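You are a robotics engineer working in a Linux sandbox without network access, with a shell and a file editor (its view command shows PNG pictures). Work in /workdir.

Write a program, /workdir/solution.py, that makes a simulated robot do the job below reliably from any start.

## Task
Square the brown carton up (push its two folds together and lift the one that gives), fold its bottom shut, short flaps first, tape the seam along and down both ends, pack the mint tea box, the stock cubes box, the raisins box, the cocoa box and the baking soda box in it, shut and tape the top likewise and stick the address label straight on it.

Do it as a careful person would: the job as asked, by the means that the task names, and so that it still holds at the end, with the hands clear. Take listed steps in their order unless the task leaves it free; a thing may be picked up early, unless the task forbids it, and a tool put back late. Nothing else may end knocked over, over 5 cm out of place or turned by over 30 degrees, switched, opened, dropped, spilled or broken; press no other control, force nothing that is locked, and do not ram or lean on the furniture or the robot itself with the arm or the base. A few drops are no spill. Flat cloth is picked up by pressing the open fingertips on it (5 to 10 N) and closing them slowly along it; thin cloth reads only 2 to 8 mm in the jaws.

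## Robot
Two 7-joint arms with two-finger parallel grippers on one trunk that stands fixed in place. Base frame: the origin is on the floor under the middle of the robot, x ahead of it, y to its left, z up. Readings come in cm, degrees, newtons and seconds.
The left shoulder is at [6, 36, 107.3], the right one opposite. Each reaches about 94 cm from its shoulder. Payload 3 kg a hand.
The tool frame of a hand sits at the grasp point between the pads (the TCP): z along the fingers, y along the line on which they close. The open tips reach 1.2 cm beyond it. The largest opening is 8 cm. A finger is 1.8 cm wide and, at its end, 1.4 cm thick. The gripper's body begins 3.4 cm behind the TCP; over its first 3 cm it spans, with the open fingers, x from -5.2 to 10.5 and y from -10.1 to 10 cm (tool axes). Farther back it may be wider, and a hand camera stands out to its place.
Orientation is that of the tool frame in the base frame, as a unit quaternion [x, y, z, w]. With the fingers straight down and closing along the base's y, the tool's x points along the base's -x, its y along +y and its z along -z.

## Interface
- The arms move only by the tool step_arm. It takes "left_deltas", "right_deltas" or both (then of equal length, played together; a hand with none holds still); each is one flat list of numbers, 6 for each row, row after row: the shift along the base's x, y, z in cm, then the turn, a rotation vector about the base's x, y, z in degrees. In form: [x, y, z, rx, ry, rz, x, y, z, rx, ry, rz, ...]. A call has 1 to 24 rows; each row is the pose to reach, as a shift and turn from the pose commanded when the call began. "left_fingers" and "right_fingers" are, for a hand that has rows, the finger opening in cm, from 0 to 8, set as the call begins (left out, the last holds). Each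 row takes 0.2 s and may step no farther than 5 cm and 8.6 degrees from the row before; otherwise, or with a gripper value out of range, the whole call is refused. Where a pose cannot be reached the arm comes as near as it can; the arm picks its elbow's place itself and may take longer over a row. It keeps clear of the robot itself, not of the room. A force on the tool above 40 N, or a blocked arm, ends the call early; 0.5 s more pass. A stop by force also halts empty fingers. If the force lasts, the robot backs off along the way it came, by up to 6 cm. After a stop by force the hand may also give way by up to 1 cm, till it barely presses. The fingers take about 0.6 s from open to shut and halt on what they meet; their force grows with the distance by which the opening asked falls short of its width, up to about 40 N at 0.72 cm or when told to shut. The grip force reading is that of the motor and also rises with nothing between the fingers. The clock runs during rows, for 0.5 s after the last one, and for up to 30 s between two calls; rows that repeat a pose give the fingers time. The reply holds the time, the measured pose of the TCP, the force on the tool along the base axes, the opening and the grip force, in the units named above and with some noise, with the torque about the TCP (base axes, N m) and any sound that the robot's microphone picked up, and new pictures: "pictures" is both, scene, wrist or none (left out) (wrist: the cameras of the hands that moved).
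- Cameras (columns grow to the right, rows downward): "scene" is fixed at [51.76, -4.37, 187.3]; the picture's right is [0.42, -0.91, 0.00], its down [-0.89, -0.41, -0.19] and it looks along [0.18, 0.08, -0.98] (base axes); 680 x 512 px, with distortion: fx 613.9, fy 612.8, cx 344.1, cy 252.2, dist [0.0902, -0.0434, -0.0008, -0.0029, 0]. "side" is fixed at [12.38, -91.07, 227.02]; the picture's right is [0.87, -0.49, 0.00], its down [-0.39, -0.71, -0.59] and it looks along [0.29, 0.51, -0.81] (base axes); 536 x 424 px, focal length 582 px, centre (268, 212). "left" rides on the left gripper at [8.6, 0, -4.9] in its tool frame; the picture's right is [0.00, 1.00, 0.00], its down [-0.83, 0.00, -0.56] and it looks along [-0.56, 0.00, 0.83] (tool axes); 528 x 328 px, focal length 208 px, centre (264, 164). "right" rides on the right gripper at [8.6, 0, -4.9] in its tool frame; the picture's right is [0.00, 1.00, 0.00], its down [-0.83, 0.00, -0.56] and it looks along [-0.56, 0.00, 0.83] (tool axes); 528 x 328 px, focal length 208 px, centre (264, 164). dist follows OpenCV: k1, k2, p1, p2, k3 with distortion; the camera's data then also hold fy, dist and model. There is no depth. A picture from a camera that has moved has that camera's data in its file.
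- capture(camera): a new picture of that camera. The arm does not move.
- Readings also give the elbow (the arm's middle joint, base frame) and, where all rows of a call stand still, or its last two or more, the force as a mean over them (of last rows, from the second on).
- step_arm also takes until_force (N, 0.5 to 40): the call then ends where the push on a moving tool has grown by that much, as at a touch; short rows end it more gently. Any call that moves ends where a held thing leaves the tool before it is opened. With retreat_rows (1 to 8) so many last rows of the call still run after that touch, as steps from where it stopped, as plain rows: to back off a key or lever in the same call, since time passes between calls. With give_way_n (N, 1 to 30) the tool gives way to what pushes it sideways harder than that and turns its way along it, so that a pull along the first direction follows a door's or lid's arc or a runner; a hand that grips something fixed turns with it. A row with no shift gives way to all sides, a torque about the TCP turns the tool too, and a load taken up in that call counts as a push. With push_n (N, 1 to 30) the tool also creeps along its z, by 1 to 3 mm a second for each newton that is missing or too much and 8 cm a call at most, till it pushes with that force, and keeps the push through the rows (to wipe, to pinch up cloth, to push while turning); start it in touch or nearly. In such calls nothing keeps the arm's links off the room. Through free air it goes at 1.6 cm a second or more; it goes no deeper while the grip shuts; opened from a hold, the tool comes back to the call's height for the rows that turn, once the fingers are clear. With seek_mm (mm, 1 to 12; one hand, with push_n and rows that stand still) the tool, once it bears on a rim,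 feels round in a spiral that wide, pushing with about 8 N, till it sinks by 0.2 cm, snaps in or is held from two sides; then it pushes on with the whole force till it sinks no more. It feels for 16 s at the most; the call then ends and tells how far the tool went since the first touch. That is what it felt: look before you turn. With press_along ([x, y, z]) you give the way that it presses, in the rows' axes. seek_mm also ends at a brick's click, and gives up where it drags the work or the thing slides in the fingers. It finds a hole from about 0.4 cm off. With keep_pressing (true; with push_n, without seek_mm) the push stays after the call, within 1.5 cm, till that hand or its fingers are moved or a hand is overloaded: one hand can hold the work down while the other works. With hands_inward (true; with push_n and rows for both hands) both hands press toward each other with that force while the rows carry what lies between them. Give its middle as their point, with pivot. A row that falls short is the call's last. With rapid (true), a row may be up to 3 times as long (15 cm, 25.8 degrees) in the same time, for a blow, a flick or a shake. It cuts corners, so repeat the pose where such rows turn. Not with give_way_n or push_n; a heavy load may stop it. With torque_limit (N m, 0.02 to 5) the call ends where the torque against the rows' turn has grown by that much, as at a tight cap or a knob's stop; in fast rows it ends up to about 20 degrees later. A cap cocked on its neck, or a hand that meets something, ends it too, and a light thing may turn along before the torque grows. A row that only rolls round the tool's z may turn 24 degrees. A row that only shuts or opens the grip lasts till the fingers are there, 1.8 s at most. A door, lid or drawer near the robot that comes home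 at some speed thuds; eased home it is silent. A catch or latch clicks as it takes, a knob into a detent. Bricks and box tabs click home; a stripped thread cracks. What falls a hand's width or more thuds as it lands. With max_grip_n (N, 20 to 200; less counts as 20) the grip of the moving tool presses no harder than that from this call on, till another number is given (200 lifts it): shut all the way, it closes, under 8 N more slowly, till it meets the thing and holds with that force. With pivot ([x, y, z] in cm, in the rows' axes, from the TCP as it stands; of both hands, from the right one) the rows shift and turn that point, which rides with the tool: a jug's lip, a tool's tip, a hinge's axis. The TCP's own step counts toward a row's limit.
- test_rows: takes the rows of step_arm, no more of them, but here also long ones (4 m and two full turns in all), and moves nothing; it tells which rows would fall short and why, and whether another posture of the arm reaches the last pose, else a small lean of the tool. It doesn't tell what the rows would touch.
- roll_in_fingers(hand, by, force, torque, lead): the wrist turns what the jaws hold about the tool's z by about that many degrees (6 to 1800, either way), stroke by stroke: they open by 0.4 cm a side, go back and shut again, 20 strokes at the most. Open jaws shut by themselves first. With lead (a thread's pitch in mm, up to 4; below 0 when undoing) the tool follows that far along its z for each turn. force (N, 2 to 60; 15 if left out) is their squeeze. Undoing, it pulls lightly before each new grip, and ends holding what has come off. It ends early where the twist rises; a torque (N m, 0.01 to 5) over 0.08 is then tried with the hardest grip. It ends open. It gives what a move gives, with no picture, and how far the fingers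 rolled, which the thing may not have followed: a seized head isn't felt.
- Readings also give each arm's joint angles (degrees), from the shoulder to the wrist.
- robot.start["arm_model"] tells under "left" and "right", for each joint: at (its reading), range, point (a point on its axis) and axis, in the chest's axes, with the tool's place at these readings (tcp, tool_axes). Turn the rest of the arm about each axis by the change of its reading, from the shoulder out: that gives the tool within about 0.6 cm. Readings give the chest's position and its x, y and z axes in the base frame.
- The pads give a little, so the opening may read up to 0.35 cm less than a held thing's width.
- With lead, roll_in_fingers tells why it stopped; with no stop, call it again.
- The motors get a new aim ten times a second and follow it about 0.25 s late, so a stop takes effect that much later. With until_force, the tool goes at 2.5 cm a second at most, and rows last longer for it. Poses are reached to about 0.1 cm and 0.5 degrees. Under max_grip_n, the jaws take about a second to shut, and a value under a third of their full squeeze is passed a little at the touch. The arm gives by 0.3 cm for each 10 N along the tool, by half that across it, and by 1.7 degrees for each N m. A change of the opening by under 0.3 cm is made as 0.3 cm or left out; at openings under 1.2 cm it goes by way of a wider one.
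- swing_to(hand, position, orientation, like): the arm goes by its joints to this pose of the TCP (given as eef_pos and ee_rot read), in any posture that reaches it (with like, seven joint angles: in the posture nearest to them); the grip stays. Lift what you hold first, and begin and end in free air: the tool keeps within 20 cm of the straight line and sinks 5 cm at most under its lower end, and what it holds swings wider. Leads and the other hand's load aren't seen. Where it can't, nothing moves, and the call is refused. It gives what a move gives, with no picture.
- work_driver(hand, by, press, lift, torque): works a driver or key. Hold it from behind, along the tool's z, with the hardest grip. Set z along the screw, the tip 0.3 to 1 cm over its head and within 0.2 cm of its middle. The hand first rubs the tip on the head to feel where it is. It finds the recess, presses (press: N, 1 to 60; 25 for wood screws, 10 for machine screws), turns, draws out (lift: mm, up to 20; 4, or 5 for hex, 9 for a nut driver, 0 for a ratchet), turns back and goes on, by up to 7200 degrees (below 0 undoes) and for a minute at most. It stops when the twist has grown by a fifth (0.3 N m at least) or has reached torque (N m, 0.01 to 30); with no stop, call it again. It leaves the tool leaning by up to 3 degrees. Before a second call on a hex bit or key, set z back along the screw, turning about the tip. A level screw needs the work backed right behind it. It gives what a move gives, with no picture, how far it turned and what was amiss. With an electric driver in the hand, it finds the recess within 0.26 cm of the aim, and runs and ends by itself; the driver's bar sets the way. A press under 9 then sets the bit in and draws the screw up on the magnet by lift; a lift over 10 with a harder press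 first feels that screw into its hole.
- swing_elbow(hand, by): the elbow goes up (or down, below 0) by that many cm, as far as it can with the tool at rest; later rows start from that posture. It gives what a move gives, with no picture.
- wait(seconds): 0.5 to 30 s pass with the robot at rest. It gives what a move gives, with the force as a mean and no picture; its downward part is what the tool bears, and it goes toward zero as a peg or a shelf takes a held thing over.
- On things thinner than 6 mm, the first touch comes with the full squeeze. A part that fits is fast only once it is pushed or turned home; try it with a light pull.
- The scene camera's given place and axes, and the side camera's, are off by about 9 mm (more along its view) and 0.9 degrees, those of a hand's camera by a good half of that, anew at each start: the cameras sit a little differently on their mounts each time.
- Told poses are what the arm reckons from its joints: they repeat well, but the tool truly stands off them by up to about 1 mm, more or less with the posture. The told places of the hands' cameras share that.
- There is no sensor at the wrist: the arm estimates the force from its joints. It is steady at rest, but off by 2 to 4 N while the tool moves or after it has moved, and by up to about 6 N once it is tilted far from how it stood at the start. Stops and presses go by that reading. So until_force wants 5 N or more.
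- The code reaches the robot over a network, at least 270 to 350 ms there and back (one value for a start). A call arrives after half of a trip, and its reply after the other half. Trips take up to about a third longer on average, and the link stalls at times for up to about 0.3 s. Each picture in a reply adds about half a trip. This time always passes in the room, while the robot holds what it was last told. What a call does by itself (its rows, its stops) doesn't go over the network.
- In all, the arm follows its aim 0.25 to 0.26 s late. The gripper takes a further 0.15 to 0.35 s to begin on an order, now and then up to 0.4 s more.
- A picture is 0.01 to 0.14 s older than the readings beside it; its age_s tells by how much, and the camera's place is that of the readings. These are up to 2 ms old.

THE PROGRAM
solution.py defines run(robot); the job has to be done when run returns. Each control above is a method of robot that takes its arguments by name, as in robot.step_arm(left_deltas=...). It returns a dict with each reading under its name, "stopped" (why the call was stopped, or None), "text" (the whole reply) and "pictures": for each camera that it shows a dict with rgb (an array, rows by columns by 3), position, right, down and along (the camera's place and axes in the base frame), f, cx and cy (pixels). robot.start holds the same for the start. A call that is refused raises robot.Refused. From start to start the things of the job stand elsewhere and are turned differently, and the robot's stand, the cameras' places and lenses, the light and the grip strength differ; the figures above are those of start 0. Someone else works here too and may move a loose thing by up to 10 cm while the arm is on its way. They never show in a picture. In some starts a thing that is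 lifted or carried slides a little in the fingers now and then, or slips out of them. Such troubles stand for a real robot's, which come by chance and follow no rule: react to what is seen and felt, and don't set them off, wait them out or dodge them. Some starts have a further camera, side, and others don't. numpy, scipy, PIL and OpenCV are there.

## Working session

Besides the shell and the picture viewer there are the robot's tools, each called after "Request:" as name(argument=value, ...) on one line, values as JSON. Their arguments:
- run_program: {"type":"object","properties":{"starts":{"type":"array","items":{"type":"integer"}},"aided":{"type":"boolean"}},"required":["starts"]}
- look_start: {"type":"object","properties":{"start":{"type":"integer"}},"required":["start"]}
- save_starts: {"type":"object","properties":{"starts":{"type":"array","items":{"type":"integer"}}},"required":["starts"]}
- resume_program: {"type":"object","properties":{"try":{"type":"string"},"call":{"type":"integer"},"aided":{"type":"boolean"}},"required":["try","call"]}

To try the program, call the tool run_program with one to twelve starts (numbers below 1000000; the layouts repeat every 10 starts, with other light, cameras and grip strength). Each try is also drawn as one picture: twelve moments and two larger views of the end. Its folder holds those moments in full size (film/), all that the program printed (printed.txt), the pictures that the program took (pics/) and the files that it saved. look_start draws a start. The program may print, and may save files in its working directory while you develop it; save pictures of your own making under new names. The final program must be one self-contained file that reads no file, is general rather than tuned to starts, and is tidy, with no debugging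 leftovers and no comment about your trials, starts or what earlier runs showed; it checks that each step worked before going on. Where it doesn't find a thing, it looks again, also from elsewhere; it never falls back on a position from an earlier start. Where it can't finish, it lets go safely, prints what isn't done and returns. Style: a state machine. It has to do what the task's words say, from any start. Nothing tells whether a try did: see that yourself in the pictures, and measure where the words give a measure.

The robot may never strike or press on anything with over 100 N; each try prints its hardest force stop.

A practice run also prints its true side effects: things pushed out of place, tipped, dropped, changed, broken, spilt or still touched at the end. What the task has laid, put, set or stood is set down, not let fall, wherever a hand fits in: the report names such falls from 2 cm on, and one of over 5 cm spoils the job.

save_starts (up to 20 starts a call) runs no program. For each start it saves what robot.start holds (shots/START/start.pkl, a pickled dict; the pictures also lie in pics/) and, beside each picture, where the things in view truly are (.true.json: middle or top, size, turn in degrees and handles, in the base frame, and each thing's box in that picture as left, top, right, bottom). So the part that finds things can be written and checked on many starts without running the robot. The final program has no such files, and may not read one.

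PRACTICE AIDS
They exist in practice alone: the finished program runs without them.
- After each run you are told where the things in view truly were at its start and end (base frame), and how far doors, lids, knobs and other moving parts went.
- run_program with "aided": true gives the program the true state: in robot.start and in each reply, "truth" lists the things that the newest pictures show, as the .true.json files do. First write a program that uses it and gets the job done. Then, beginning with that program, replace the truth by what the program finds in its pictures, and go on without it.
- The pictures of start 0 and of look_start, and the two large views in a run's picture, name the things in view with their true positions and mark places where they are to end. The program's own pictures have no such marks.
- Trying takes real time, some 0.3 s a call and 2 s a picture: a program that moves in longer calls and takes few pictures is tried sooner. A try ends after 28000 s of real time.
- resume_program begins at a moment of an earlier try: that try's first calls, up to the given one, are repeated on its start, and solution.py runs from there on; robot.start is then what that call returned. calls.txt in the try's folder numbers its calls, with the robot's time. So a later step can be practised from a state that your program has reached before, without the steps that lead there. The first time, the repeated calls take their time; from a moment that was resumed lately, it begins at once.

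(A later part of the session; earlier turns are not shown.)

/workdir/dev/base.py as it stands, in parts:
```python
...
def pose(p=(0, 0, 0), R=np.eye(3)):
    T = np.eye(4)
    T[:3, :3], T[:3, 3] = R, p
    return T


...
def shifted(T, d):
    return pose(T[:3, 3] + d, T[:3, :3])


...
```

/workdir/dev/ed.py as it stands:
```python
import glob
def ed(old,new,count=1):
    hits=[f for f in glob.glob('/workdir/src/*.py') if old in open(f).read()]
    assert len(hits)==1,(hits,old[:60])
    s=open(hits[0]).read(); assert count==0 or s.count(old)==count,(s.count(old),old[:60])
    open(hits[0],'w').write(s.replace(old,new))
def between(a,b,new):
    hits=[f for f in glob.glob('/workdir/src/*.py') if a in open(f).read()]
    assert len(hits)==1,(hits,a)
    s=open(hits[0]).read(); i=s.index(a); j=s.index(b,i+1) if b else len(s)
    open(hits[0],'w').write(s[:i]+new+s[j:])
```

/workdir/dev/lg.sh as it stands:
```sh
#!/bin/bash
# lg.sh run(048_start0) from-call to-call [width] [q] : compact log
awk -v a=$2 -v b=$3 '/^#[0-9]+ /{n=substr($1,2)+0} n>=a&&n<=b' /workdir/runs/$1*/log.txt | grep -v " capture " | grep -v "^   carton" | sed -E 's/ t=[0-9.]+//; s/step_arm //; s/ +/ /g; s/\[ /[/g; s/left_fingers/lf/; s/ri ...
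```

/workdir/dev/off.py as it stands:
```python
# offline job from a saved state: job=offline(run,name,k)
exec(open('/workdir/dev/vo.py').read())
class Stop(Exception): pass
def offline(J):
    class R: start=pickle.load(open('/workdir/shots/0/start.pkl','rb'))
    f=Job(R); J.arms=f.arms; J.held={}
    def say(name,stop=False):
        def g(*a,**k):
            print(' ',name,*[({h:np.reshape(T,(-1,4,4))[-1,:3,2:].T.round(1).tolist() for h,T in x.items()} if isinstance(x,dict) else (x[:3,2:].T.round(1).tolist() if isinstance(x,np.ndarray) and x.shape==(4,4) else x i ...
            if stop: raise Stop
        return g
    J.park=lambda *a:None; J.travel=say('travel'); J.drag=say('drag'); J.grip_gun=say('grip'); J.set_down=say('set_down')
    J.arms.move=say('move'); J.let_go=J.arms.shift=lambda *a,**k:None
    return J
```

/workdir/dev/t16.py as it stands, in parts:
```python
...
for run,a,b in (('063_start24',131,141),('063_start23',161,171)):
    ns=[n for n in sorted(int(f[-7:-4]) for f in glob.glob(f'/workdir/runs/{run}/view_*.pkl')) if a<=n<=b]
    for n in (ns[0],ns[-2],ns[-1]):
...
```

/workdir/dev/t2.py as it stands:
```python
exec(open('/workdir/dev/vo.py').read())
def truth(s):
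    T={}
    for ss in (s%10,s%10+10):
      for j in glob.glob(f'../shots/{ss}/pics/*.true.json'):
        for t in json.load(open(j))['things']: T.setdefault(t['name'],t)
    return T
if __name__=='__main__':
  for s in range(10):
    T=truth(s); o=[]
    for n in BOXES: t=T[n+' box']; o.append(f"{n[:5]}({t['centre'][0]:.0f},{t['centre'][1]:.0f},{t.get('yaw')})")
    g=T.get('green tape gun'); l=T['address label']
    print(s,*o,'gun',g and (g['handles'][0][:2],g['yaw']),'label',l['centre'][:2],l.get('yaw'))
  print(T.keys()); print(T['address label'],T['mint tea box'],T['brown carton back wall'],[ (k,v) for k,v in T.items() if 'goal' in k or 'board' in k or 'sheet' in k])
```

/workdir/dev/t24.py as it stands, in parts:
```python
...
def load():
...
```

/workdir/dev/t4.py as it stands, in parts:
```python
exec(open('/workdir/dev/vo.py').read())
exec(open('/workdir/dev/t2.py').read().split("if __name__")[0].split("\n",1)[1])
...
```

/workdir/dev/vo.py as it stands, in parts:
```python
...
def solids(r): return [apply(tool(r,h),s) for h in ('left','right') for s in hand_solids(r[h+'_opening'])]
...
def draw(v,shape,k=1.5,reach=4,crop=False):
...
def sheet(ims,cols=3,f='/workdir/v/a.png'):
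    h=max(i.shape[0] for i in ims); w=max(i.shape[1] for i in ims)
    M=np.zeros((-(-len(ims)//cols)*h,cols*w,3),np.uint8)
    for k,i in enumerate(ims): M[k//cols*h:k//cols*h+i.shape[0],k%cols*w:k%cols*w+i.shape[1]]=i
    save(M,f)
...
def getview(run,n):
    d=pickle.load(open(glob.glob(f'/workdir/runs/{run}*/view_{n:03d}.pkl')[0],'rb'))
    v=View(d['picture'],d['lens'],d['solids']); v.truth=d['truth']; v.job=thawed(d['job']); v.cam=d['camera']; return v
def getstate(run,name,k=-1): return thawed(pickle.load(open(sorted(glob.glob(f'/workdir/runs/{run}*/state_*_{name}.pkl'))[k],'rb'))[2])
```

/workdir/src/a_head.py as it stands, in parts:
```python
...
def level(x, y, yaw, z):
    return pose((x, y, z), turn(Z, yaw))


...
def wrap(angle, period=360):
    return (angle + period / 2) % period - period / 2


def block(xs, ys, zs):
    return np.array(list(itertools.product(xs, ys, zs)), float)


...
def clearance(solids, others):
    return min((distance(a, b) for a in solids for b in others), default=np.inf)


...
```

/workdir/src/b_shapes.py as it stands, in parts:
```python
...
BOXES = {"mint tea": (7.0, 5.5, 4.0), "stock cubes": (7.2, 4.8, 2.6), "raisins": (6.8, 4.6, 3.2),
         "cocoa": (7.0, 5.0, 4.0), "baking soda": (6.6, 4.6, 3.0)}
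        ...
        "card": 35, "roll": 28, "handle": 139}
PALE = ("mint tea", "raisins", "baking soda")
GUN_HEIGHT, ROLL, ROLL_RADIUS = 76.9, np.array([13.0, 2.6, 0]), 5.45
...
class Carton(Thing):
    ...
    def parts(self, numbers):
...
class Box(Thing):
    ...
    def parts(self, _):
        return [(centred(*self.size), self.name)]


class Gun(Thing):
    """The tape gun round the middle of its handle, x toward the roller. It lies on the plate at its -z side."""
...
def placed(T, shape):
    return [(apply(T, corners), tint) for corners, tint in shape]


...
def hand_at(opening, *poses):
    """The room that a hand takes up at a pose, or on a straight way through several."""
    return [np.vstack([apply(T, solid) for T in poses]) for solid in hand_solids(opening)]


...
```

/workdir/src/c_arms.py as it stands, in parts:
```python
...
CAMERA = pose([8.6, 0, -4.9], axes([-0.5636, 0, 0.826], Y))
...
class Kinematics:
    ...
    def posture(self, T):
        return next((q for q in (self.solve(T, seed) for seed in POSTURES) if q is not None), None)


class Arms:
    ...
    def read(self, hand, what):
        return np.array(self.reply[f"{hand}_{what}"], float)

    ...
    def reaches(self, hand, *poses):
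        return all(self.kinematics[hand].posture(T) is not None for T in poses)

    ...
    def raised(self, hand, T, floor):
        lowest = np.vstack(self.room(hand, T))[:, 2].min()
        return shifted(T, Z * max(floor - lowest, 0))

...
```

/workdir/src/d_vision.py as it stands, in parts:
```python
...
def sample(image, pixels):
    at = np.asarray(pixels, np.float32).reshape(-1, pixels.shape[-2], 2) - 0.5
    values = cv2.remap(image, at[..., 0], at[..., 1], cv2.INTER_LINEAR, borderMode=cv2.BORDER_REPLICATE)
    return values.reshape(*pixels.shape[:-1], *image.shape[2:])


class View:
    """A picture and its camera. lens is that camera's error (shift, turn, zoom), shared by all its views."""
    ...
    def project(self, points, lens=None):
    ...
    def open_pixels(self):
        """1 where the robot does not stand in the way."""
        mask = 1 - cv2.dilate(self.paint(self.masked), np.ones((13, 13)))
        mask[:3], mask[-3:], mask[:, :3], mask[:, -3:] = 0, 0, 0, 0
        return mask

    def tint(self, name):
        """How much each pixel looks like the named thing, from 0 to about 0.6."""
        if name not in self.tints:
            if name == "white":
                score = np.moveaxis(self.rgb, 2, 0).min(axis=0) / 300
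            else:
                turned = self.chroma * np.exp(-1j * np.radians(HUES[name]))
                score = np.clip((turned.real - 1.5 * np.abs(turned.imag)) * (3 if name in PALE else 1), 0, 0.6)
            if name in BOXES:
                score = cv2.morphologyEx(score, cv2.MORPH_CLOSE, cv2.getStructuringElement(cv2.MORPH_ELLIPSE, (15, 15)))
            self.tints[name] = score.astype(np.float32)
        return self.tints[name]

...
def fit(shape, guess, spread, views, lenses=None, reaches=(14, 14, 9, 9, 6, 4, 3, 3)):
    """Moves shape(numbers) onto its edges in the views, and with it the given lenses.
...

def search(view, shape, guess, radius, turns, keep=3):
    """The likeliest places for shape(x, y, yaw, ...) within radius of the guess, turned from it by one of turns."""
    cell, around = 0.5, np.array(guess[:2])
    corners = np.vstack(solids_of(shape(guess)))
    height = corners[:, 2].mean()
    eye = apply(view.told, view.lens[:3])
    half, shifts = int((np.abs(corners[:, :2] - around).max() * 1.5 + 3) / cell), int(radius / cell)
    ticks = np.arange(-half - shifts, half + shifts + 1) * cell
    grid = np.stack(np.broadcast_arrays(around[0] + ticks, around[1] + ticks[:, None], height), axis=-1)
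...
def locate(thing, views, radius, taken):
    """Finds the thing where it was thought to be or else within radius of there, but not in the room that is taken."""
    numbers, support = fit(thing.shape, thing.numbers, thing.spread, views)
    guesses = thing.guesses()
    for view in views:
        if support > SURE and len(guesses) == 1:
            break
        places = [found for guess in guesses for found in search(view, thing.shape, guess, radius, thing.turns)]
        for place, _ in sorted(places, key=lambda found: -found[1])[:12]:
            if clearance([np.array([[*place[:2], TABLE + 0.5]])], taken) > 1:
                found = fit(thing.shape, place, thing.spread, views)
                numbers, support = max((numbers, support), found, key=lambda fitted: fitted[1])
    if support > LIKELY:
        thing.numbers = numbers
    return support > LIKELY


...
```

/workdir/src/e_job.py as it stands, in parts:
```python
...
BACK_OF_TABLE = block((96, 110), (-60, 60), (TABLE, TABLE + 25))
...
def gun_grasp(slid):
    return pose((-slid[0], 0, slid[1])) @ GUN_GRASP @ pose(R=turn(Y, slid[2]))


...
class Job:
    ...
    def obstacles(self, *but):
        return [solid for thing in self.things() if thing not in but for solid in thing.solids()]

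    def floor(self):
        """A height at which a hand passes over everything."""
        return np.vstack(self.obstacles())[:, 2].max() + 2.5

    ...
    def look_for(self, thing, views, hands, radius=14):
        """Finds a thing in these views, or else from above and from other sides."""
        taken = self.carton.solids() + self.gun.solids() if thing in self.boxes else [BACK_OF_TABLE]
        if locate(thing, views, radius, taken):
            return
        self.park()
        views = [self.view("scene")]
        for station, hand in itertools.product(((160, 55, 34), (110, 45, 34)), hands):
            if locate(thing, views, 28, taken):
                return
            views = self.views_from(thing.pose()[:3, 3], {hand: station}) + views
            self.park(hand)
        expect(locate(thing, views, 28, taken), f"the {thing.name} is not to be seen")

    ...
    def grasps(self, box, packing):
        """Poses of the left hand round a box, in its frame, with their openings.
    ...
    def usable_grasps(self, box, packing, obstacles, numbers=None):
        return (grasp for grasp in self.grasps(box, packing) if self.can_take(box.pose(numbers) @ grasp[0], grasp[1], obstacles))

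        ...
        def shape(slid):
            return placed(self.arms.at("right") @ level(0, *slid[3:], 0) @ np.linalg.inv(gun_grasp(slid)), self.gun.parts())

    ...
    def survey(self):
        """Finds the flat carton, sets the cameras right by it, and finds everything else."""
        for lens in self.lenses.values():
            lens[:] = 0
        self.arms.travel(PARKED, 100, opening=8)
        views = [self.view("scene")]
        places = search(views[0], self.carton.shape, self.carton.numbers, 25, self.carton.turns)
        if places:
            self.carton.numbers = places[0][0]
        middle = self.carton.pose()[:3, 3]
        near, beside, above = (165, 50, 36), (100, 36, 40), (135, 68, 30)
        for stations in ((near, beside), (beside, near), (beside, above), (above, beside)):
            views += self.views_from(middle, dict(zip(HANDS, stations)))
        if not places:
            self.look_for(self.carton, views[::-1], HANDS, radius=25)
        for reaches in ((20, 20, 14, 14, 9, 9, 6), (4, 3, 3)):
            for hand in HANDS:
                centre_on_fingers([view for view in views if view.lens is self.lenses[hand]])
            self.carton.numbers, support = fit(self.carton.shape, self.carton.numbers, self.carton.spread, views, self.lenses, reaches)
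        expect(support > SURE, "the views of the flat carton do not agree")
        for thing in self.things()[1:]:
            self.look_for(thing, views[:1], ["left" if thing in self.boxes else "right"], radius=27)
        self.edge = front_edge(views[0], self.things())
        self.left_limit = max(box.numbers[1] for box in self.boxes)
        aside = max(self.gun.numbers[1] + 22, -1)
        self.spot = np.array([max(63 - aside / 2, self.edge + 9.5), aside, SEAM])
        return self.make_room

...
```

```bash
cd /workdir/dev; ./lg.sh 097_start38 205 216 200 q | sed -E 's/\|r[^|]*//' | head -12; python3 - <<'E'
exec(open('/workdir/dev/off.py').read())
J=getstate('097_start38','pack',0); A0=J.arms; J=offline(J); box=J.boxes[0]
for g,o in J.usable_grasps(box,True,J.obstacles(box)):
    T=shifted(box.pose()@g,Z*8); K=J.arms.kinematics['left']; print(box.numbers,T[:3],K.posture(T),J.floor())
    for T2 in (J.arms.raised('left',shifted(T,Y*8),J.floor()+5),J.arms.raised('left',T,J.floor()+5),J.arms.raised('left',T,J.floor())): print(T2[:3,3],K.posture(T2))
J=offline(getstate('097_start35','pack',-1)); box=J.boxes[0]; print(J.boxes[0].numbers,J.boxes[1].numbers,J.left_limit,J.edge,J.carton.numbers)
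for g,o in list(J.grasps(box,True))+list(J.grasps(box,False))[:8]:
    T=box.pose()@g; way=(T,shifted(T,Z*22)); print(T[:3,2],T[:3,0],o,J.arms.reaches('left',T),J.arms.reaches('left',way[1]),[round(clearance([s],J.obstacles(box)),1) for s in hand_at(o,*way)])
E
```

```text
#205 rf=0.0 lf=0.0 |l p=[64.8 3.6 97.0] F=[-0.8 0.3 0.5] q=[32, 25, -8, 101, 29, 52, -92] 
#206 |l p=[64.8 3.6 91.0] F=[-1.5 1.1 -1.4] q=[10, 31, 17, 104, 16, 42, -86] 
#207 |l p=[66.0 11.3 86.5] F=[-2.7 0.8 5.2] q=[4, 33, 17, 107, 17, 39, -94] 
#208 wait seconds=4 |l p=[66.0 11.3 86.5] F=[-1.9 0.6 4.4] q=[4, 33, 17, 107, 17, 39, -94] 
#209 |l p=[65.5 8.5 90.6] F=[0.2 0.2 -0.6] q=[6, 29, 17, 106, 17, 42, -90] 
#210 |l p=[65.6 32.0 95.7] F=[-1.8 -0.3 -0.9] q=[-12, 18, 12, 112, 20, 55, -112] 
#211 rf=0.0 
#212 lf=0.0 |l p=[55.9 0.7 96.7] F=[-1.2 0.5 -1.0] q=[28, 11, 7, 130, 0, 16, 28] 
 fit carton 1 views [64.1 -1.0 -9.0 92.3 -49.9 1.0 -49.9 2.0] -> [64.1 -1.0 -9.0 92.3 -49.9 1.0 -49.9 2.0] 0.00
#214 |l p=[57.9 15.1 100.6] F=[-1.2 0.3 -1.2] q=[9, 3, 11, 128, 15, 41, -60] 
[59.   39.25  0.  ] [[ 0.9   0.    0.44 56.55]
 [ 0.   -1.    0.   39.25]
 [ 0.44  0.   -0.9  86.12]] [  -6.68   14.85   -3.66  149.11  -29.14  -10.96 -160.11] 93.74638306244626
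[ 56.55  47.25 100.29] None
[ 56.55  39.25 100.29] [  -2.61   -9.03   -0.61  150.16    5.96   12.95 -188.72]
[56.55 39.25 95.29] [  -8.5    -1.72    6.65  151.35   12.69    4.49 -194.22]
[59.   39.25  0.  ] [[-0.9   0.   -0.44 61.45]
 [ 0.    1.    0.   39.25]
 [ 0.44  0.   -0.9  86.12]] [  3.38  31.96  -7.08 103.08   2.34  71.16  -4.76] 93.74638306244626
[ 61.45  47.25 100.29] [ -0.62  22.89 -10.87  95.26  -0.85  87.75 -11.37]
[ 61.45  39.25 100.29] [ 3.95 21.14 -7.87 97.57  1.06 87.44 -4.33]
[61.45 39.25 95.29] [  3.86  24.22  -7.71 100.6    1.46  81.34  -4.46]
[100.22  13.34  59.25] [ 87.18  31.52 119.43] 34.61560482934665 51.0 [ 63.97  -0.92  -9.07  92.59 -47.89 -19.09 -48.03 -18.44]
[ 0.22  0.38 -0.9 ] [0.46 0.77 0.44] 7.0 False False [15.1, 22.4, 9.8, 14.8, 18.5, 9.9]
[-0.22 -0.38 -0.9 ] [-0.46 -0.77  0.44] 7.0 False False [20.7, 11.8, 7.9, 15.0, 18.7, 15.2]
[ 0.  0. -1.] [0.51 0.86 0.  ] 7.0 False False [13.5, 21.6, 9.8, 18.5, 15.8, 16.6]
[ 0.  0. -1.] [-0.86  0.51  0.  ] 8 False False [17.8, 15.8, 14.1, 21.1, 10.3, 16.6]
[ 0.  0. -1.] [-0.51 -0.86  0.  ] 7.0 False False [21.6, 13.5, 9.8, 16.1, 15.0, 16.6]
[ 0.  0. -1.] [ 0.86 -0.51  0.  ] 8 False False [15.8, 17.8, 14.1, 14.4, 26.0, 16.6]
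[ 0.13  0.22 -0.97] [0.49 0.83 0.26] 7.0 False False [14.0, 21.6, 10.5, 16.8, 16.8, 13.1]
[-0.22  0.13 -0.97] [-0.83  0.49  0.26] 8 False False [18.7, 16.0, 15.9, 22.1, 13.1, 18.8]
[-0.13 -0.22 -0.97] [-0.49 -0.83  0.26] 7.0 False False [21.4, 12.9, 9.1, 15.4, 16.1, 15.6]
[ 0.22 -0.13 -0.97] [ 0.83 -0.49  0.26] 8 False False [14.8, 17.0, 11.8, 12.9, 24.8, 13.8]
```

```bash
cd /workdir/dev; grep "fit cocoa" ../runs/097_start35/log.txt | head -5; python3 - <<'E'
exec(open('/workdir/dev/vo.py').read())
import os
n=min(int(f[-7:-4]) for f in glob.glob('/workdir/runs/097_start35/view_*'))
v=getview('097_start35',n); J=getstate('097_start35','make_room',0); v.lens=J.lenses['scene']
b=Box('cocoa',[81,42.4,73]); print(fit(b.shape,b.numbers,b.spread,[v]))
sheet([draw(v,b.shape(),1),np.repeat((v.tint('cocoa')*400)[...,None],3,2)],2)
E
```

```text
    fit cocoa 1 views [72. 30.  0.] -> [72. 30.  0.] 0.00
    fit cocoa 1 views [99. 13. 60.] -> [100.2  13.3  59.2] 0.45
    fit cocoa 1 views [ 80.   40.5 144. ] -> [ 80.   40.5 144. ] 0.00
    fit cocoa 1 views [79.5 36.  84. ] -> [79.5 36.  84. ] 0.00
(array([80.89, 42.01, 73.94]), np.float64(0.65))
```

View /workdir/v/a.png

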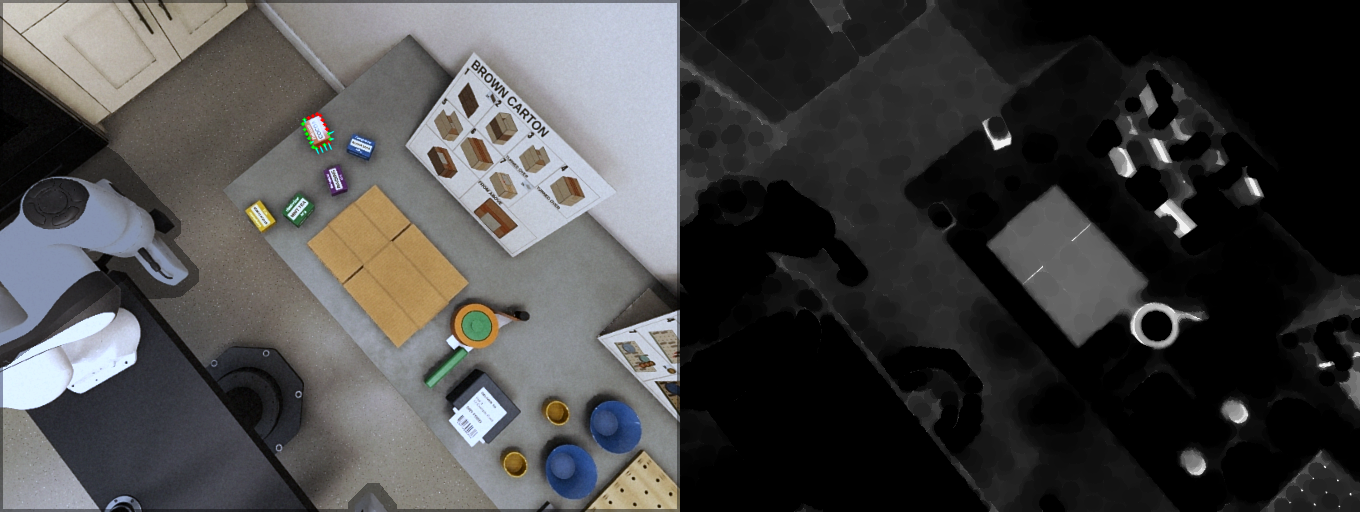

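```bash
cd /workdir/dev; python3 - <<'E'
from ed import *
ed('(cv2.MORPH_ELLIPSE, (15, 15))','(cv2.MORPH_ELLIPSE, (23, 23))')
ed('turns, keep=3):','turns, keep=5):')
ed('''TABLE + 0.5]])], taken) > 1:''','''TABLE + 0.5]])], taken) > 0.1:''')
ed('''        taken = self.carton.solids() + self.gun.solids() if thing in self.boxes else [BACK_OF_TABLE]
''','''        taken = [BACK_OF_TABLE] + (self.carton.solids() + self.gun.solids() if thing in self.boxes else [])
''')
E
ls ../shots | tr '\n' ' '; cat > t34.py <<'E'
exec(open('/workdir/dev/vo.py').read())
exec(open('/workdir/dev/t2.py').read().split("if __name__")[0].split("\n",1)[1])
def check(tag,v,L,taken):
    T=truth(L); o=[]
    for n in BOXES:
        b=Box(n,[72,30,0]); t=T[n+' box']; ok=locate(b,[v],27,taken)
        s=fit(b.shape,b.numbers,b.spread,[v])[1]; e=np.hypot(*(b.numbers[:2]-t['centre'][:2])); a=abs(wrap(b.numbers[2]-t['yaw'],180))
        vis=sample(v.open_pixels(),v.project(np.array([t['centre']])))[0]
        if not ok or e>4 or a>12 or s<0.7: o.append(f"{n} ok={ok} e={e:.1f} a={a:.0f} s={s:.2f} vis={vis:.0f}")
    if o: print(tag,o,flush=True)
N=0
if sys.argv[1]=='s':
  for d in sorted(glob.glob('/workdir/shots/*')):
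    s=int(d.split('/')[-1]); r=pickle.load(open(d+'/start.pkl','rb')); v=View(r['pictures']['scene'],np.zeros(7),solids(r))
    check(s,v,s%10,[BACK_OF_TABLE,block((50,84),(-40,5),(74,76))]); N+=1
else:
  for f in sorted(glob.glob('/workdir/runs/*/view_00[1-3].pkl')):
    run=f.split('/')[-2]; v=getview(run,int(f[-7:-4]))
    if v.cam=='scene' and run[:3]>'050': check(run,v,int(run[-1]),[BACK_OF_TABLE,block((50,84),(-40,5),(74,76))]); N+=1
print(N)
E
python3 t34.py s > /tmp/a.txt 2>&1 & python3 t34.py r; wait; cat /tmp/a.txt
```

```text
0 1 10 11 12 13 14 15 16 17 18 19 2 3 4 5 6 7 8 9 052_start10 ['raisins ok=False e=23.2 a=46 s=0.00 vis=1', 'baking soda ok=True e=1.7 a=1 s=0.58 vis=1']
052_start12 ['baking soda ok=True e=0.7 a=0 s=0.59 vis=1']
052_start16 ['stock cubes ok=True e=1.3 a=3 s=0.68 vis=1', 'cocoa ok=True e=1.2 a=2 s=0.68 vis=1']
052_start17 ['baking soda ok=True e=1.7 a=5 s=0.59 vis=1']
052_start19 ['baking soda ok=True e=0.4 a=5 s=0.64 vis=1']
063_start20 ['stock cubes ok=True e=2.4 a=0 s=0.67 vis=1', 'baking soda ok=True e=1.5 a=5 s=0.65 vis=1']
063_start21 ['baking soda ok=True e=1.7 a=2 s=0.58 vis=1']
063_start22 ['baking soda ok=True e=0.6 a=1 s=0.68 vis=1']
063_start25 ['stock cubes ok=True e=1.1 a=1 s=0.55 vis=1']
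063_start26 ['baking soda ok=True e=2.4 a=4 s=0.69 vis=1']
083_start31 ['baking soda ok=True e=2.3 a=1 s=0.58 vis=1']
083_start32 ['baking soda ok=True e=1.3 a=1 s=0.68 vis=1']
089_start31 ['baking soda ok=True e=2.3 a=1 s=0.58 vis=1']
089_start32 ['baking soda ok=True e=1.3 a=1 s=0.68 vis=1']
097_start34 ['baking soda ok=True e=1.1 a=4 s=0.60 vis=1']
097_start35 ['cocoa ok=True e=1.6 a=1 s=0.65 vis=1', 'baking soda ok=True e=2.1 a=3 s=0.56 vis=1']
097_start36 ['mint tea ok=True e=2.8 a=0 s=0.56 vis=1', 'raisins ok=True e=3.3 a=1 s=0.69 vis=1', 'cocoa ok=True e=3.4 a=1 s=0.70 vis=1', 'baking soda ok=True e=15.6 a=55 s=0.63 vis=1']
097_start37 ['stock cubes ok=True e=0.7 a=4 s=0.66 vis=1', 'baking soda ok=True e=0.6 a=3 s=0.60 vis=1']
097_start39 ['baking soda ok=True e=0.5 a=7 s=0.58 vis=1']
31
10 ['raisins ok=False e=23.2 a=46 s=0.00 vis=1', 'baking soda ok=True e=1.7 a=1 s=0.58 vis=1']
12 ['baking soda ok=True e=0.7 a=0 s=0.64 vis=1']
14 ['stock cubes ok=True e=20.5 a=74 s=0.48 vis=0', 'baking soda ok=True e=2.3 a=1 s=0.57 vis=1']
15 ['stock cubes ok=True e=20.1 a=86 s=0.50 vis=0']
16 ['mint tea ok=False e=11.4 a=58 s=0.00 vis=0', 'stock cubes ok=True e=51.2 a=56 s=0.67 vis=0', 'cocoa ok=True e=42.6 a=32 s=0.43 vis=0']
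17 ['stock cubes ok=True e=1.8 a=1 s=0.64 vis=1', 'baking soda ok=True e=1.7 a=5 s=0.59 vis=1']
18 ['baking soda ok=True e=1.8 a=0 s=0.63 vis=1']
2 ['baking soda ok=True e=2.6 a=1 s=0.64 vis=1']
4 ['baking soda ok=True e=1.1 a=1 s=0.68 vis=1']
5 ['stock cubes ok=False e=18.4 a=86 s=0.00 vis=1', 'baking soda ok=True e=2.9 a=4 s=0.68 vis=1']
6 ['baking soda ok=True e=1.1 a=1 s=0.54 vis=1']
8 ['baking soda ok=True e=0.6 a=6 s=0.56 vis=1']
20
```

```bash
cd /workdir/dev; cat > t35.py <<'E'
exec(open('/workdir/dev/vo.py').read())
exec(open('/workdir/dev/t2.py').read().split("if __name__")[0].split("\n",1)[1])
ims=[]
for run in sys.argv[1:]:
    n=min(int(f[-7:-4]) for f in glob.glob(f'/workdir/runs/{run}/view_*')); v=getview(run,n); T=truth(int(run[-1]))
    P=v.project(np.array([T[b+' box']['centre'] for b in BOXES])); c=P.mean(0).astype(int); sl=np.s_[max(c[1]-100,0):max(c[1]-100,0)+200,max(c[0]-105,0):max(c[0]-105,0)+210]
    ims+=[v.rgb[sl]]+[np.repeat((v.tint(b)*400)[sl][...,None],3,2) for b in BOXES]
    for b,p in zip(BOXES,P):
        w=v.chroma[int(p[1])-20:int(p[1])+20,int(p[0])-20:int(p[0])+20].ravel(); w=w[np.abs(w)>np.percentile(np.abs(w),80)]; print(b,round(np.degrees(np.angle(w.mean()))),round(abs(w.mean()),2),end=' | ')
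    print()
sheet([np.clip(i,0,255) for i in ims],6)
E
python3 t35.py 097_start36 052_start10 097_start34 089_start31
```

```text
mint tea 133 0.46 | stock cubes 50 0.81 | raisins -75 0.49 | cocoa 18 0.98 | baking soda -138 0.74 | 
mint tea 135 0.45 | stock cubes 50 0.74 | raisins -76 0.46 | cocoa 16 0.87 | baking soda -139 0.72 | 
mint tea 131 0.48 | stock cubes 50 0.86 | raisins -75 0.47 | cocoa 18 1.01 | baking soda -138 0.76 | 
mint tea 135 0.37 | stock cubes 48 0.92 | raisins -77 0.48 | cocoa 17 0.61 | baking soda -139 0.77 | 
```

View /workdir/v/a.png

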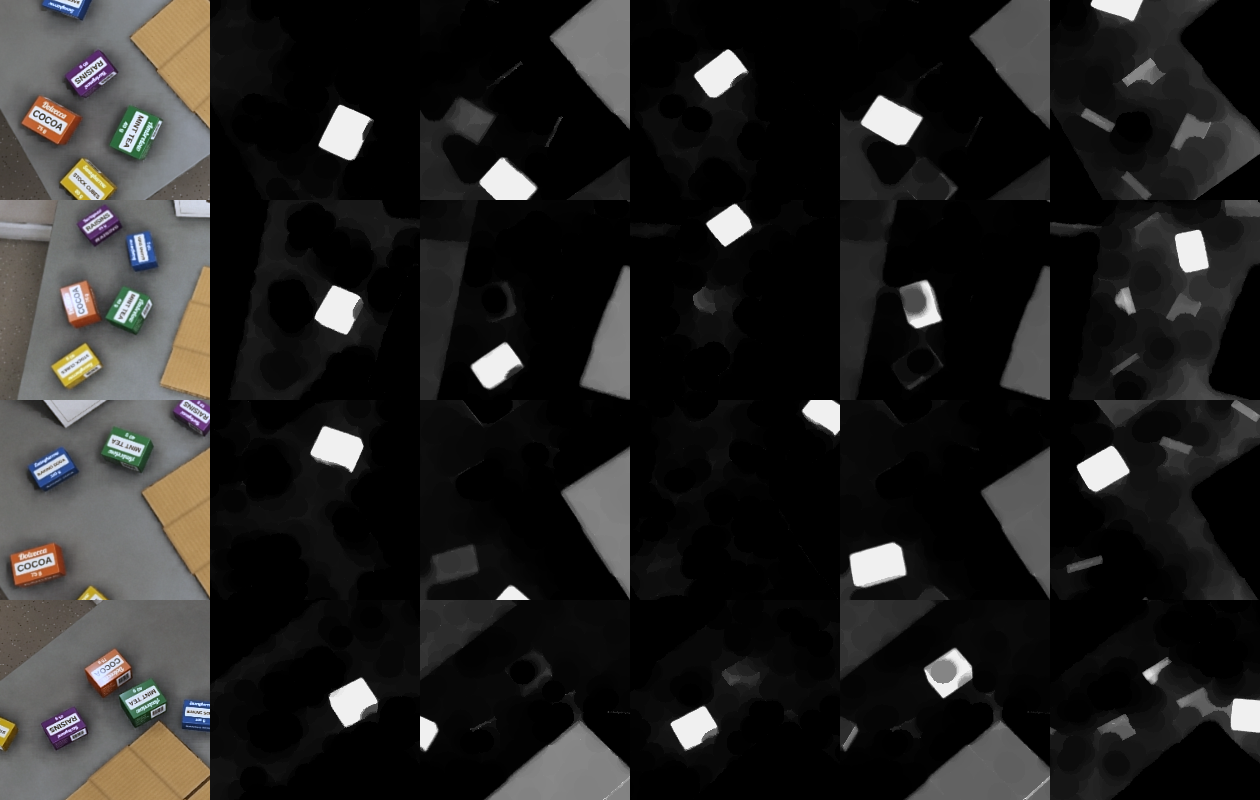

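```bash
cd /workdir/dev; python3 - <<'E'
from ed import *
ed('''PALE = ("mint tea", "raisins", "baking soda")''','''GAINS = {"mint tea": 3, "raisins": 3, "baking soda": 1.4}''')
ed('(3 if name in PALE else 1)','GAINS.get(name, 1)')
ed('taken = [BACK_OF_TABLE] + (','taken = [BACK_OF_TABLE + 2 * X] + (')
E
sed -i 's/\[BACK_OF_TABLE,/[BACK_OF_TABLE+2*X,/g; s/s<0.7/s<0.6/' t34.py
cat > t36.py <<'E'
# boxes in hover views
exec(open('/workdir/dev/vo.py').read())
for f in sorted(glob.glob('/workdir/runs/09[7-9]*/view_*.pkl')+glob.glob('/workdir/runs/089*/view_*.pkl')):
    d=pickle.load(open(f,'rb'))
    if d['camera']!='left': continue
    v=getview(f.split('/')[-2],int(f[-7:-4])); tcp=v.job.arms.aim['left'][:3,3]
    for b in v.job.boxes:
        t=v.truth.get(b.name+' box')
        if t and np.hypot(*(tcp-t['centre'])[:2])<4 and tcp[2]<88:
            b=Box(b.name,b.numbers); n,s=fit(b.shape,b.numbers,b.spread,[v]); e=n[:2]-t['centre'][:2]
            if s<0.8 or np.hypot(*e)>0.45: print(f[-24:-4],b.name,e,round(wrap(n[2]-t['yaw'],180),1),round(s,2),t['centre'][2],t.get('size'))
E
python3 t36.py > /tmp/a.txt 2>&1 & python3 t34.py r; wait; cat /tmp/a.txt
```

```text
063_start25 ['stock cubes ok=True e=1.1 a=1 s=0.55 vis=1']
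097_start36 ['mint tea ok=True e=2.8 a=0 s=0.56 vis=1']
31
089_start33/view_247 raisins [-0.02 -0.08] 1.1 0.74 75.6 [6.8, 4.6, 3.2]
097_start36/view_025 mint tea [-3.36 -1.74] 1.5 0.31 76.0 [7.0, 5.5, 4.0]
097_start36/view_310 baking soda [2.14 1.3 ] 0.0 0.4 75.5 [6.6, 4.6, 3.0]
097_start39/view_202 mint tea [ 0.14 -0.1 ] -1.3 0.78 76.0 [7.0, 5.5, 4.0]
```

```bash
cd /workdir/dev; cat fg.sh tq.py | head -30; python3 tq.py 097_start34 097_start36 097_start37 097_start39 097_start35 097_start38 | cut -c1-400; ./lg.sh 097_start36 384 420 170 | grep -v "^#.*|l"
```

```text
#!/bin/bash
# fg.sh run : per find_gun visit, the best fit and the touches
python3 - "$1" <<'P'
import sys,glob,re
best=None;n=0
for l in open(glob.glob(f'/workdir/runs/{sys.argv[1]}*/log.txt')[0]):
    m=re.match(r'\s+fit tape gun (\d) views .*-> (\[.*\]) ([\d.]+)',l)
    if m:
        if m[1]!='1' and (best is None or float(m[3])>best[1]): best=(re.sub(' +',' ',m[2]),float(m[3]))
        continue
    if l.startswith('    fit') or l.startswith('   carton'): continue
    if best: print('   gun',*best); best=None
    if l.startswith(('==','!!','>>')): print(l.strip(),'@',n)
    m=re.match(r'#(\d+)',l)
    if m:
        n=m[1]
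        if 'stopped' in l or 'REFUSED' in l or 'out of reach' in l or 'heard' in l:
            print('   #'+n,*re.findall(r'p=\[[^\]]*\] F=\[[^\]]*\]',re.sub(' +',' ',l))[-1:],l[l.rfind(']')+1:].strip()[:70])
P
import re,sys,glob,numpy as np
for d in sorted(sum([glob.glob(f'/workdir/runs/{a}*') for a in sys.argv[1:]],[])):
    L=open(d+'/log.txt').read().split('== ')
    for s in L:
        if s.startswith('tape'):
            R=[]; left=0
            for l in s.split('\n'):
                if '|l n=' in l and 'step_arm' in l: left+=1
                m=re.match(r'#(\d+) step_arm.*\|r n=\d+ p=\[([^\]]*)\] F=\[([^\]]*)\]',l)
                if m and left>=2:
                    h=re.search(r'heard: ([a-z, ]+)',l); h=''.join(w.strip()[0] for w in h[1].split(',')) if h else '-'
#384 |r p=[65.8 -21.0 78.5] F=[-1.0 0.0 -2.2] 
== start_tape
#385 |r p=[77.2 -21.2 101.9] F=[0.8 -1.9 -5.2] 
#386 |r p=[78.3 -21.2 97.5] F=[-0.1 -3.1 -6.6] 
#387 |r p=[78.3 -21.2 97.4] F=[0.2 -3.2 -5.8] 
#388 swing_elbow hand=right by=25 |r p=[78.2 -21.2 97.4] F=[2.2 -1.7 -5.2] right hand OOR: row 1
 fit ? 1 views [0 0 0 0 0] -> [0.0 0.1 -0.6 0.0 0.1] 0.80
 fit carton 1 views [63.5 -0.9 -11.8 93.2 51.8 94.9 51.0 95.1] -> [63.5 -0.8 -11.8 93.2 51.8 94.9 51.0 95.1] 0.98
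#391 |r p=[82.0 -3.7 97.5] F=[-1.5 -3.2 -4.4] 
 fit carton 2 views [63.5 -0.9 -11.8 93.2 90.0 90.0 90.0 90.0] -> [63.5 -1.2 -11.8 93.1 90.0 90.0 90.0 90.0] 0.72
 fit ? 1 views [0 0 0 0 0] -> [-0.2 0.0 -0.4 -0.0 0.3] 0.97
#397 |r p=[79.7 -3.5 97.5] F=[-1.2 -1.9 -6.0] 
#398 |r p=[77.6 -3.3 97.5] F=[9.0 -3.2 -4.4] heard: rip
#399 |r p=[77.0 -3.1 102.6] F=[6.3 -3.1 -2.7] heard: rip, rip
== tape_seam
#400 |r p=[74.5 -2.6 104.8] F=[0.9 -3.0 -6.2] 
 fit ? 1 views [0 0 0 0 0] -> [-0.1 0.0 -0.8 -0.0 -0.0] 0.99
#402 until_force=6 |r p=[74.5 -2.6 103.8] F=[-0.6 -1.7 -4.1] stopped in row 14 TOUCH
#403 |r p=[68.8 -1.4 103.8] F=[-1.3 -1.6 2.5] heard: rip, rip
 fit ? 1 views [0 0 0 0 0] -> [0.0 0.0 0.0 0.0 0.] 0.00
 fit ? 1 views [0 0 0 0 5] -> [0.0 0.0 0.0 0.0 5.] 0.00
 fit ? 1 views [0 0 0 0 -5] -> [0.0 0.0 0.0 0.0 -5.] 0.00
 fit ? 1 views [0 0 -15 0 0] -> [0.0 0.0 -15.0 0.0 0.] 0.00
 fit ? 1 views [0 0 -15 0 5] -> [0.0 0.0 -15.0 0.0 5.] 0.00
 fit ? 1 views [0 0 -15 0 -5] -> [0.0 0.0 -15.0 0.0 -5.] 0.00
 fit ? 1 views [0 0 15 0 0] -> [-1.0 -0.0 15.3 0.0 -0.6] 0.15
 fit ? 1 views [0 0 15 0 5] -> [-0.0 0.0 13.8 -0.0 5.4] 0.51
 fit ? 1 views [0 0 15 0 -5] -> [-0.3 0.2 10.9 -0.1 -5.3] 0.57
 fit ? 1 views [0 0 35 0 0] -> [0.0 0.0 35.0 0.0 0.] 0.00
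 fit ? 1 views [0 0 35 0 5] -> [0.0 0.0 22.7 -0.0 9.0] 0.46
 fit ? 1 views [0 0 35 0 -5] -> [0.0 0.0 35.0 0.0 -5.] 0.00
 fit ? 1 views [0.0 2.5 0.0 0.0 0.0] -> [-1.8 0.6 0.6 -0.3 -0.5] 0.54
 fit ? 1 views [0.0 2.5 0.0 0.0 5.0] -> [-1.5 1.1 4.9 0.4 2.1] 0.53
 fit ? 1 views [0.0 2.5 0.0 0.0 -5.0] -> [-1.6 0.9 5.7 -0.4 -2.9] 0.51
 fit ? 1 views [0.0 2.5 -15.0 0.0 0.0] -> [0.0 2.5 -15.0 0.0 0.0] 0.00
 fit ? 1 views [0.0 2.5 -15.0 0.0 5.0] -> [-0.5 1.0 -1.6 0.4 -0.1] 0.45
 fit ? 1 views [0.0 2.5 -15.0 0.0 -5.0] -> [0.0 2.5 -15.0 0.0 -5.0] 0.00
 fit ? 1 views [0.0 2.5 15.0 0.0 0.0] -> [-0.1 1.6 17.1 0.1 -1.8] 0.10
 fit ? 1 views [0.0 2.5 15.0 0.0 5.0] -> [0.0 2.5 15.0 0.0 5.0] 0.00
 fit ? 1 views [0.0 2.5 15.0 0.0 -5.0] -> [-0.1 0.6 13.3 -0.3 -6.5] 0.51
 fit ? 1 views [0.0 2.5 35.0 0.0 0.0] -> [0.0 2.5 35.0 0.0 0.0] 0.00
 fit ? 1 views [0.0 2.5 35.0 0.0 5.0] -> [0.0 2.5 35.0 0.0 5.0] 0.00
 fit ? 1 views [0.0 2.5 35.0 0.0 -5.0] -> [-0.7 2.6 34.5 -0.0 -4.9] 0.14
 fit ? 1 views [3 0 0 0 0] -> [2.6 -0.0 -0.3 -0.0 0.0] 0.79
#409 |r p=[56.0 1.4 105.8] F=[-0.3 -2.8 -4.0] heard: snap
== end_tape
#410 |r p=[30.8 5.5 90.3] F=[-0.1 -0.9 -3.3] 
 fit carton 2 views [63.5 -1.2 -11.8 93.2 90.0 90.0 90.0 90.0] -> [63.5 -0.8 -11.9 93.2 90.0 90.0 90.0 90.0] 0.77
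 fit ? 1 views [0 0 0 0 0] -> [-0.1 0.1 -1.6 -0.1 0.6] 0.86
#415 |r p=[35.4 5.0 85.9] F=[-8.3 0.8 -4.2] heard: rip, rip, snap, rip
 fit ? 1 views [0 0 0 0 0] -> [0.0 0.1 -1.0 -0.1 0.6] 0.90
#417 |r p=[44.8 3.5 96.0] F=[-7.2 -1.4 -7.7] heard: snap
#418 |r p=[42.2 4.1 96.0] F=[-1.0 -3.5 -5.8] 
== return_gun
#420 |r p=[66.0 -21.2 85.8] F=[-2.6 1.1 -2.0] 
```

```bash
cd /workdir/dev; cat > t37.py <<'E'
exec(open('/workdir/dev/vo.py').read())
run=sys.argv[1]; ims=[]
for n in map(int,sys.argv[2].split(',')):
    v=getview(run,n); T=v.told@np.linalg.inv(CAMERA); v.masked=hand_at(2.2,T)
    g=Gun([0,0,0]); shape=lambda s: placed(T@level(0,*s[3:],0)@np.linalg.inv(gun_grasp(s)),g.parts())
    ims+=[draw(v,shape(np.zeros(5)),0.8)]
sheet(ims,3)
E
python3 t37.py 097_start36 401,408,414; ./lg.sh 097_start36 484 500 170 | grep -v "^#.*|l" | awk '/fit \?/{l=$0;c++;next} {if(l)print c,l; l="";c=0; print}'
```

```text
#484 |r p=[77.5 -3.5 102.5] F=[7.9 -3.1 -4.7] heard: rip
== tape_seam
#485 |r p=[75.0 -2.9 104.9] F=[-0.4 -2.9 -6.1] 
1  fit ? 1 views [0 0 0 0 0] -> [0.0 -0.0 -1.3 -0.1 0.2] 1.00
#487 until_force=6 |r p=[75.0 -2.9 104.0] F=[-1.1 -3.2 0.3] heard: rip ; stopped in row 12 TOUCH
#488 |r p=[69.2 -1.6 103.9] F=[1.7 -2.3 4.8] heard: rip, rip
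25  fit ? 1 views [3 0 0 0 0] -> [2.5 -0.1 -0.6 0.0 0.0] 0.80
#494 |r p=[56.7 1.4 105.7] F=[-0.4 -2.2 -5.1] heard: snap
== end_tape
#495 |r p=[31.6 5.7 90.3] F=[1.2 -1.7 -3.9] 
 fit carton 2 views [64.1 -1.4 -12.5 93.1 90.0 90.0 90.0 90.0] -> [64.0 -1.0 -12.6 93.1 90.0 90.0 90.0 90.0] 0.75
1  fit ? 1 views [0 0 0 0 0] -> [-0.1 0.1 -1.8 -0.1 0.7] 0.89
#500 |r p=[35.9 5.2 85.8] F=[-10.8 0.0 -4.1] heard: rip, rip, snap, rip
```

View /workdir/v/a.png

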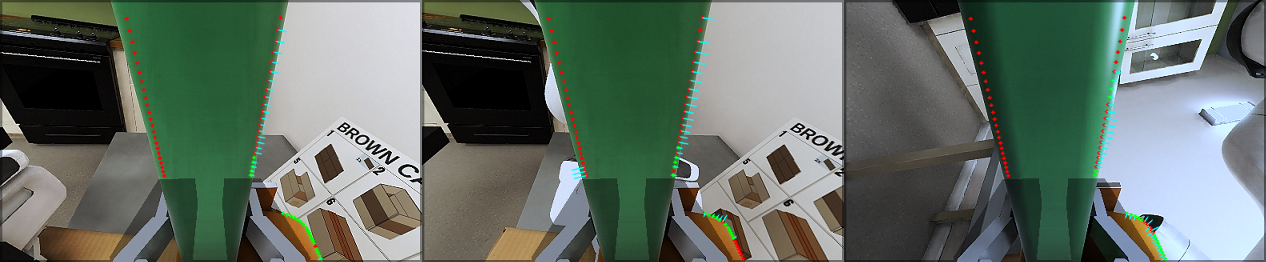

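```bash
cd /workdir/dev; cat > sl.py <<'E'
import re,sys,glob,numpy as np
for d in sorted(sum((glob.glob(f'/workdir/runs/{r}*') for r in sys.argv[1:]),[])):
    best=None; out=[]; n=0; st=''
    for l in open(d+'/log.txt'):
        m=re.match(r'\s+fit \? .*-> \[(.*)\] ([\d.]+)',l)
        if m:
            if best is None or float(m[2])>best[1]: best=(np.array(m[1].split(),float),float(m[2]))
            continue
        if best is not None:
            if np.any(np.abs(best[0][:3])>(0.5,0.4,4)) or best[1]<0.7: out.append(f"{st[:5]}#{n}:{best[0][:3].tolist()}/{best[1]}")
            best=None
        if l.startswith('#'): n=l.split()[0][1:]
        if l.startswith('== '): st=l[3:].strip()
    print(d[-11:],*out)
E
python3 sl.py 097 096; python3 t37.py 097_start34 437,438,467,468,473,474,541,548,581 2>&1 | tail -1; ls ../runs/097_start34/view_4[3-7]* ../runs/097_start34/view_5[3-8]* | grep -o "[0-9]*.pkl" | tr -d '.pkl' | tr '\n' ' '
```

```text
096_start30 take_#100:[-0.2, 2.8, -1.0]/0.88
097_start34 tape_#121:[-1.1, -0.3, 0.5]/0.86 start#438:[-0.4, 2.8, 1.0]/0.92 start#474:[3.0, -0.1, 0.9]/0.92 start#548:[1.0, -0.4, -10.9]/0.81 start#581:[0.4, 1.9, -14.1]/0.8 end_t#634:[-0.9, 0.0, 0.5]/0.9 end_t#636:[-0.6, -0.2, 0.1]/1.0
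097_start35
097_start36 tape_#408:[2.6, -0.0, -0.3]/0.79 tape_#493:[2.5, -0.1, -0.6]/0.8
097_start37 start#107:[-0.8, 0.2, 0.3]/0.95 start#147:[-0.8, 0.1, 0.1]/0.96 end_t#423:[0.4, -0.4, 5.8]/0.89
097_start38
097_start39 start#100:[-0.6, -0.1, -0.1]/0.93
IndexError: list index out of range
438 446 447 448 451 453 455 458 467 468 472 473 474 532 541 542 546 547 548 561 562 563 565 567 569 572 581 589 
```

```bash
cd /workdir/dev; python3 t37.py 097_start34 438,467,474,541,548,581; ./lg.sh 097_start34 536 553 170 | awk '/fit \?/{l=$0;c++;next} {if(l)print c,l; l="";c=0; print}'; ./lg.sh 097_start37 100 112 170 | awk '/fit \?/{l=$0;c++;next} {if(l)print c,l; l="";c=0; print}'
```

```text
#536 |r p=[73.2 -21.0 78.5] F=[-0.1 -1.3 -4.5] 
== start_tape
#537 |r p=[77.4 -19.5 98.9] F=[0.3 2.1 -0.1] 
#538 |r p=[77.6 -19.5 97.4] F=[1.1 0.8 0.3] 
#539 |r p=[77.5 -19.5 97.5] F=[1.2 0.9 0.3] 
#540 swing_elbow hand=right by=25 |r p=[77.5 -19.4 97.5] F=[1.4 1.7 1.2] right hand OOR: row 1
1  fit ? 1 views [0 0 0 0 0] -> [-0.3 -0.1 -2.3 0.0 -0.4] 1.00
 fit carton 1 views [62.5 0.7 -11.0 93.6 50.5 94.5 51.3 95.4] -> [62.5 0.7 -10.8 93.6 50.5 94.5 51.3 95.4] 0.93
#543 |r p=[81.0 -1.8 97.4] F=[0.5 -0.2 -0.5] 
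#544 lf=4.0 |l p=[54.2 2.3 92.9] F=[-1.2 0.9 1.6] 
#545 |l p=[54.3 2.2 85.9] F=[-1.3 -0.4 11.5] 
 fit carton 2 views [62.5 0.7 -11.0 93.6 90.0 90.0 90.0 90.0] -> [62.4 0.4 -11.2 93.6 90.0 90.0 90.0 90.0] 0.66
6  fit ? 1 views [0 0 -15 0 -5] -> [1.0 -0.4 -10.9 -0.0 -4.4] 0.81
#549 |r p=[78.7 -1.3 98.4] F=[1.3 1.2 -1.1] 
#550 |r p=[76.6 -1.0 98.5] F=[8.9 0.2 0.3] 
#551 |r p=[76.0 -0.9 98.6] F=[9.3 -0.4 0.8] 
#552 |r p=[80.9 -1.7 98.4] F=[0.0 0.9 -1.9] 
!! the tape does not stick
== recover
#553 |l p=[36.0 34.1 105.5] F=[-0.1 0.9 0.2] 
1  fit ? 1 views [0 0 0 0 0] -> [0.0 0.3 -0.1 0.2 -0.0] 1.00
 fit carton 1 views [66.5 -1.5 -8.6 87.9 52.6 95.3 52.0 94.9] -> [66.4 -1.5 -8.7 87.9 52.6 95.3 51.9 94.9] 0.91
#102 |r p=[85.1 -3.5 104.9] F=[-5.9 -2.3 -1.4] 
#103 lf=4.0 |l p=[58.1 -0.2 100.4] F=[1.0 -0.2 -0.7] 
#104 |l p=[58.2 -0.3 93.3] F=[2.1 -0.2 8.3] 
 fit carton 2 views [66.5 -1.5 -8.6 87.9 90.0 90.0 90.0 90.0] -> [66.4 -1.6 -8.8 87.8 90.0 90.0 90.0 90.0] 0.93
1  fit ? 1 views [0 0 0 0 0] -> [-0.8 0.2 0.3 0.2 -0.0] 0.95
#108 |r p=[82.7 -3.6 104.1] F=[-5.3 -2.5 -3.1] 
#109 |r p=[80.6 -3.4 104.2] F=[0.2 -3.0 -3.0] 
#110 |r p=[80.0 -3.4 104.2] F=[0.3 -2.2 -2.2] 
#111 |r p=[85.0 -3.9 104.0] F=[-5.6 -2.2 -2.5] 
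!! the tape does not stick
== recover
#112 |l p=[36.0 34.1 105.5] F=[2.1 -0.5 0.2] 
```

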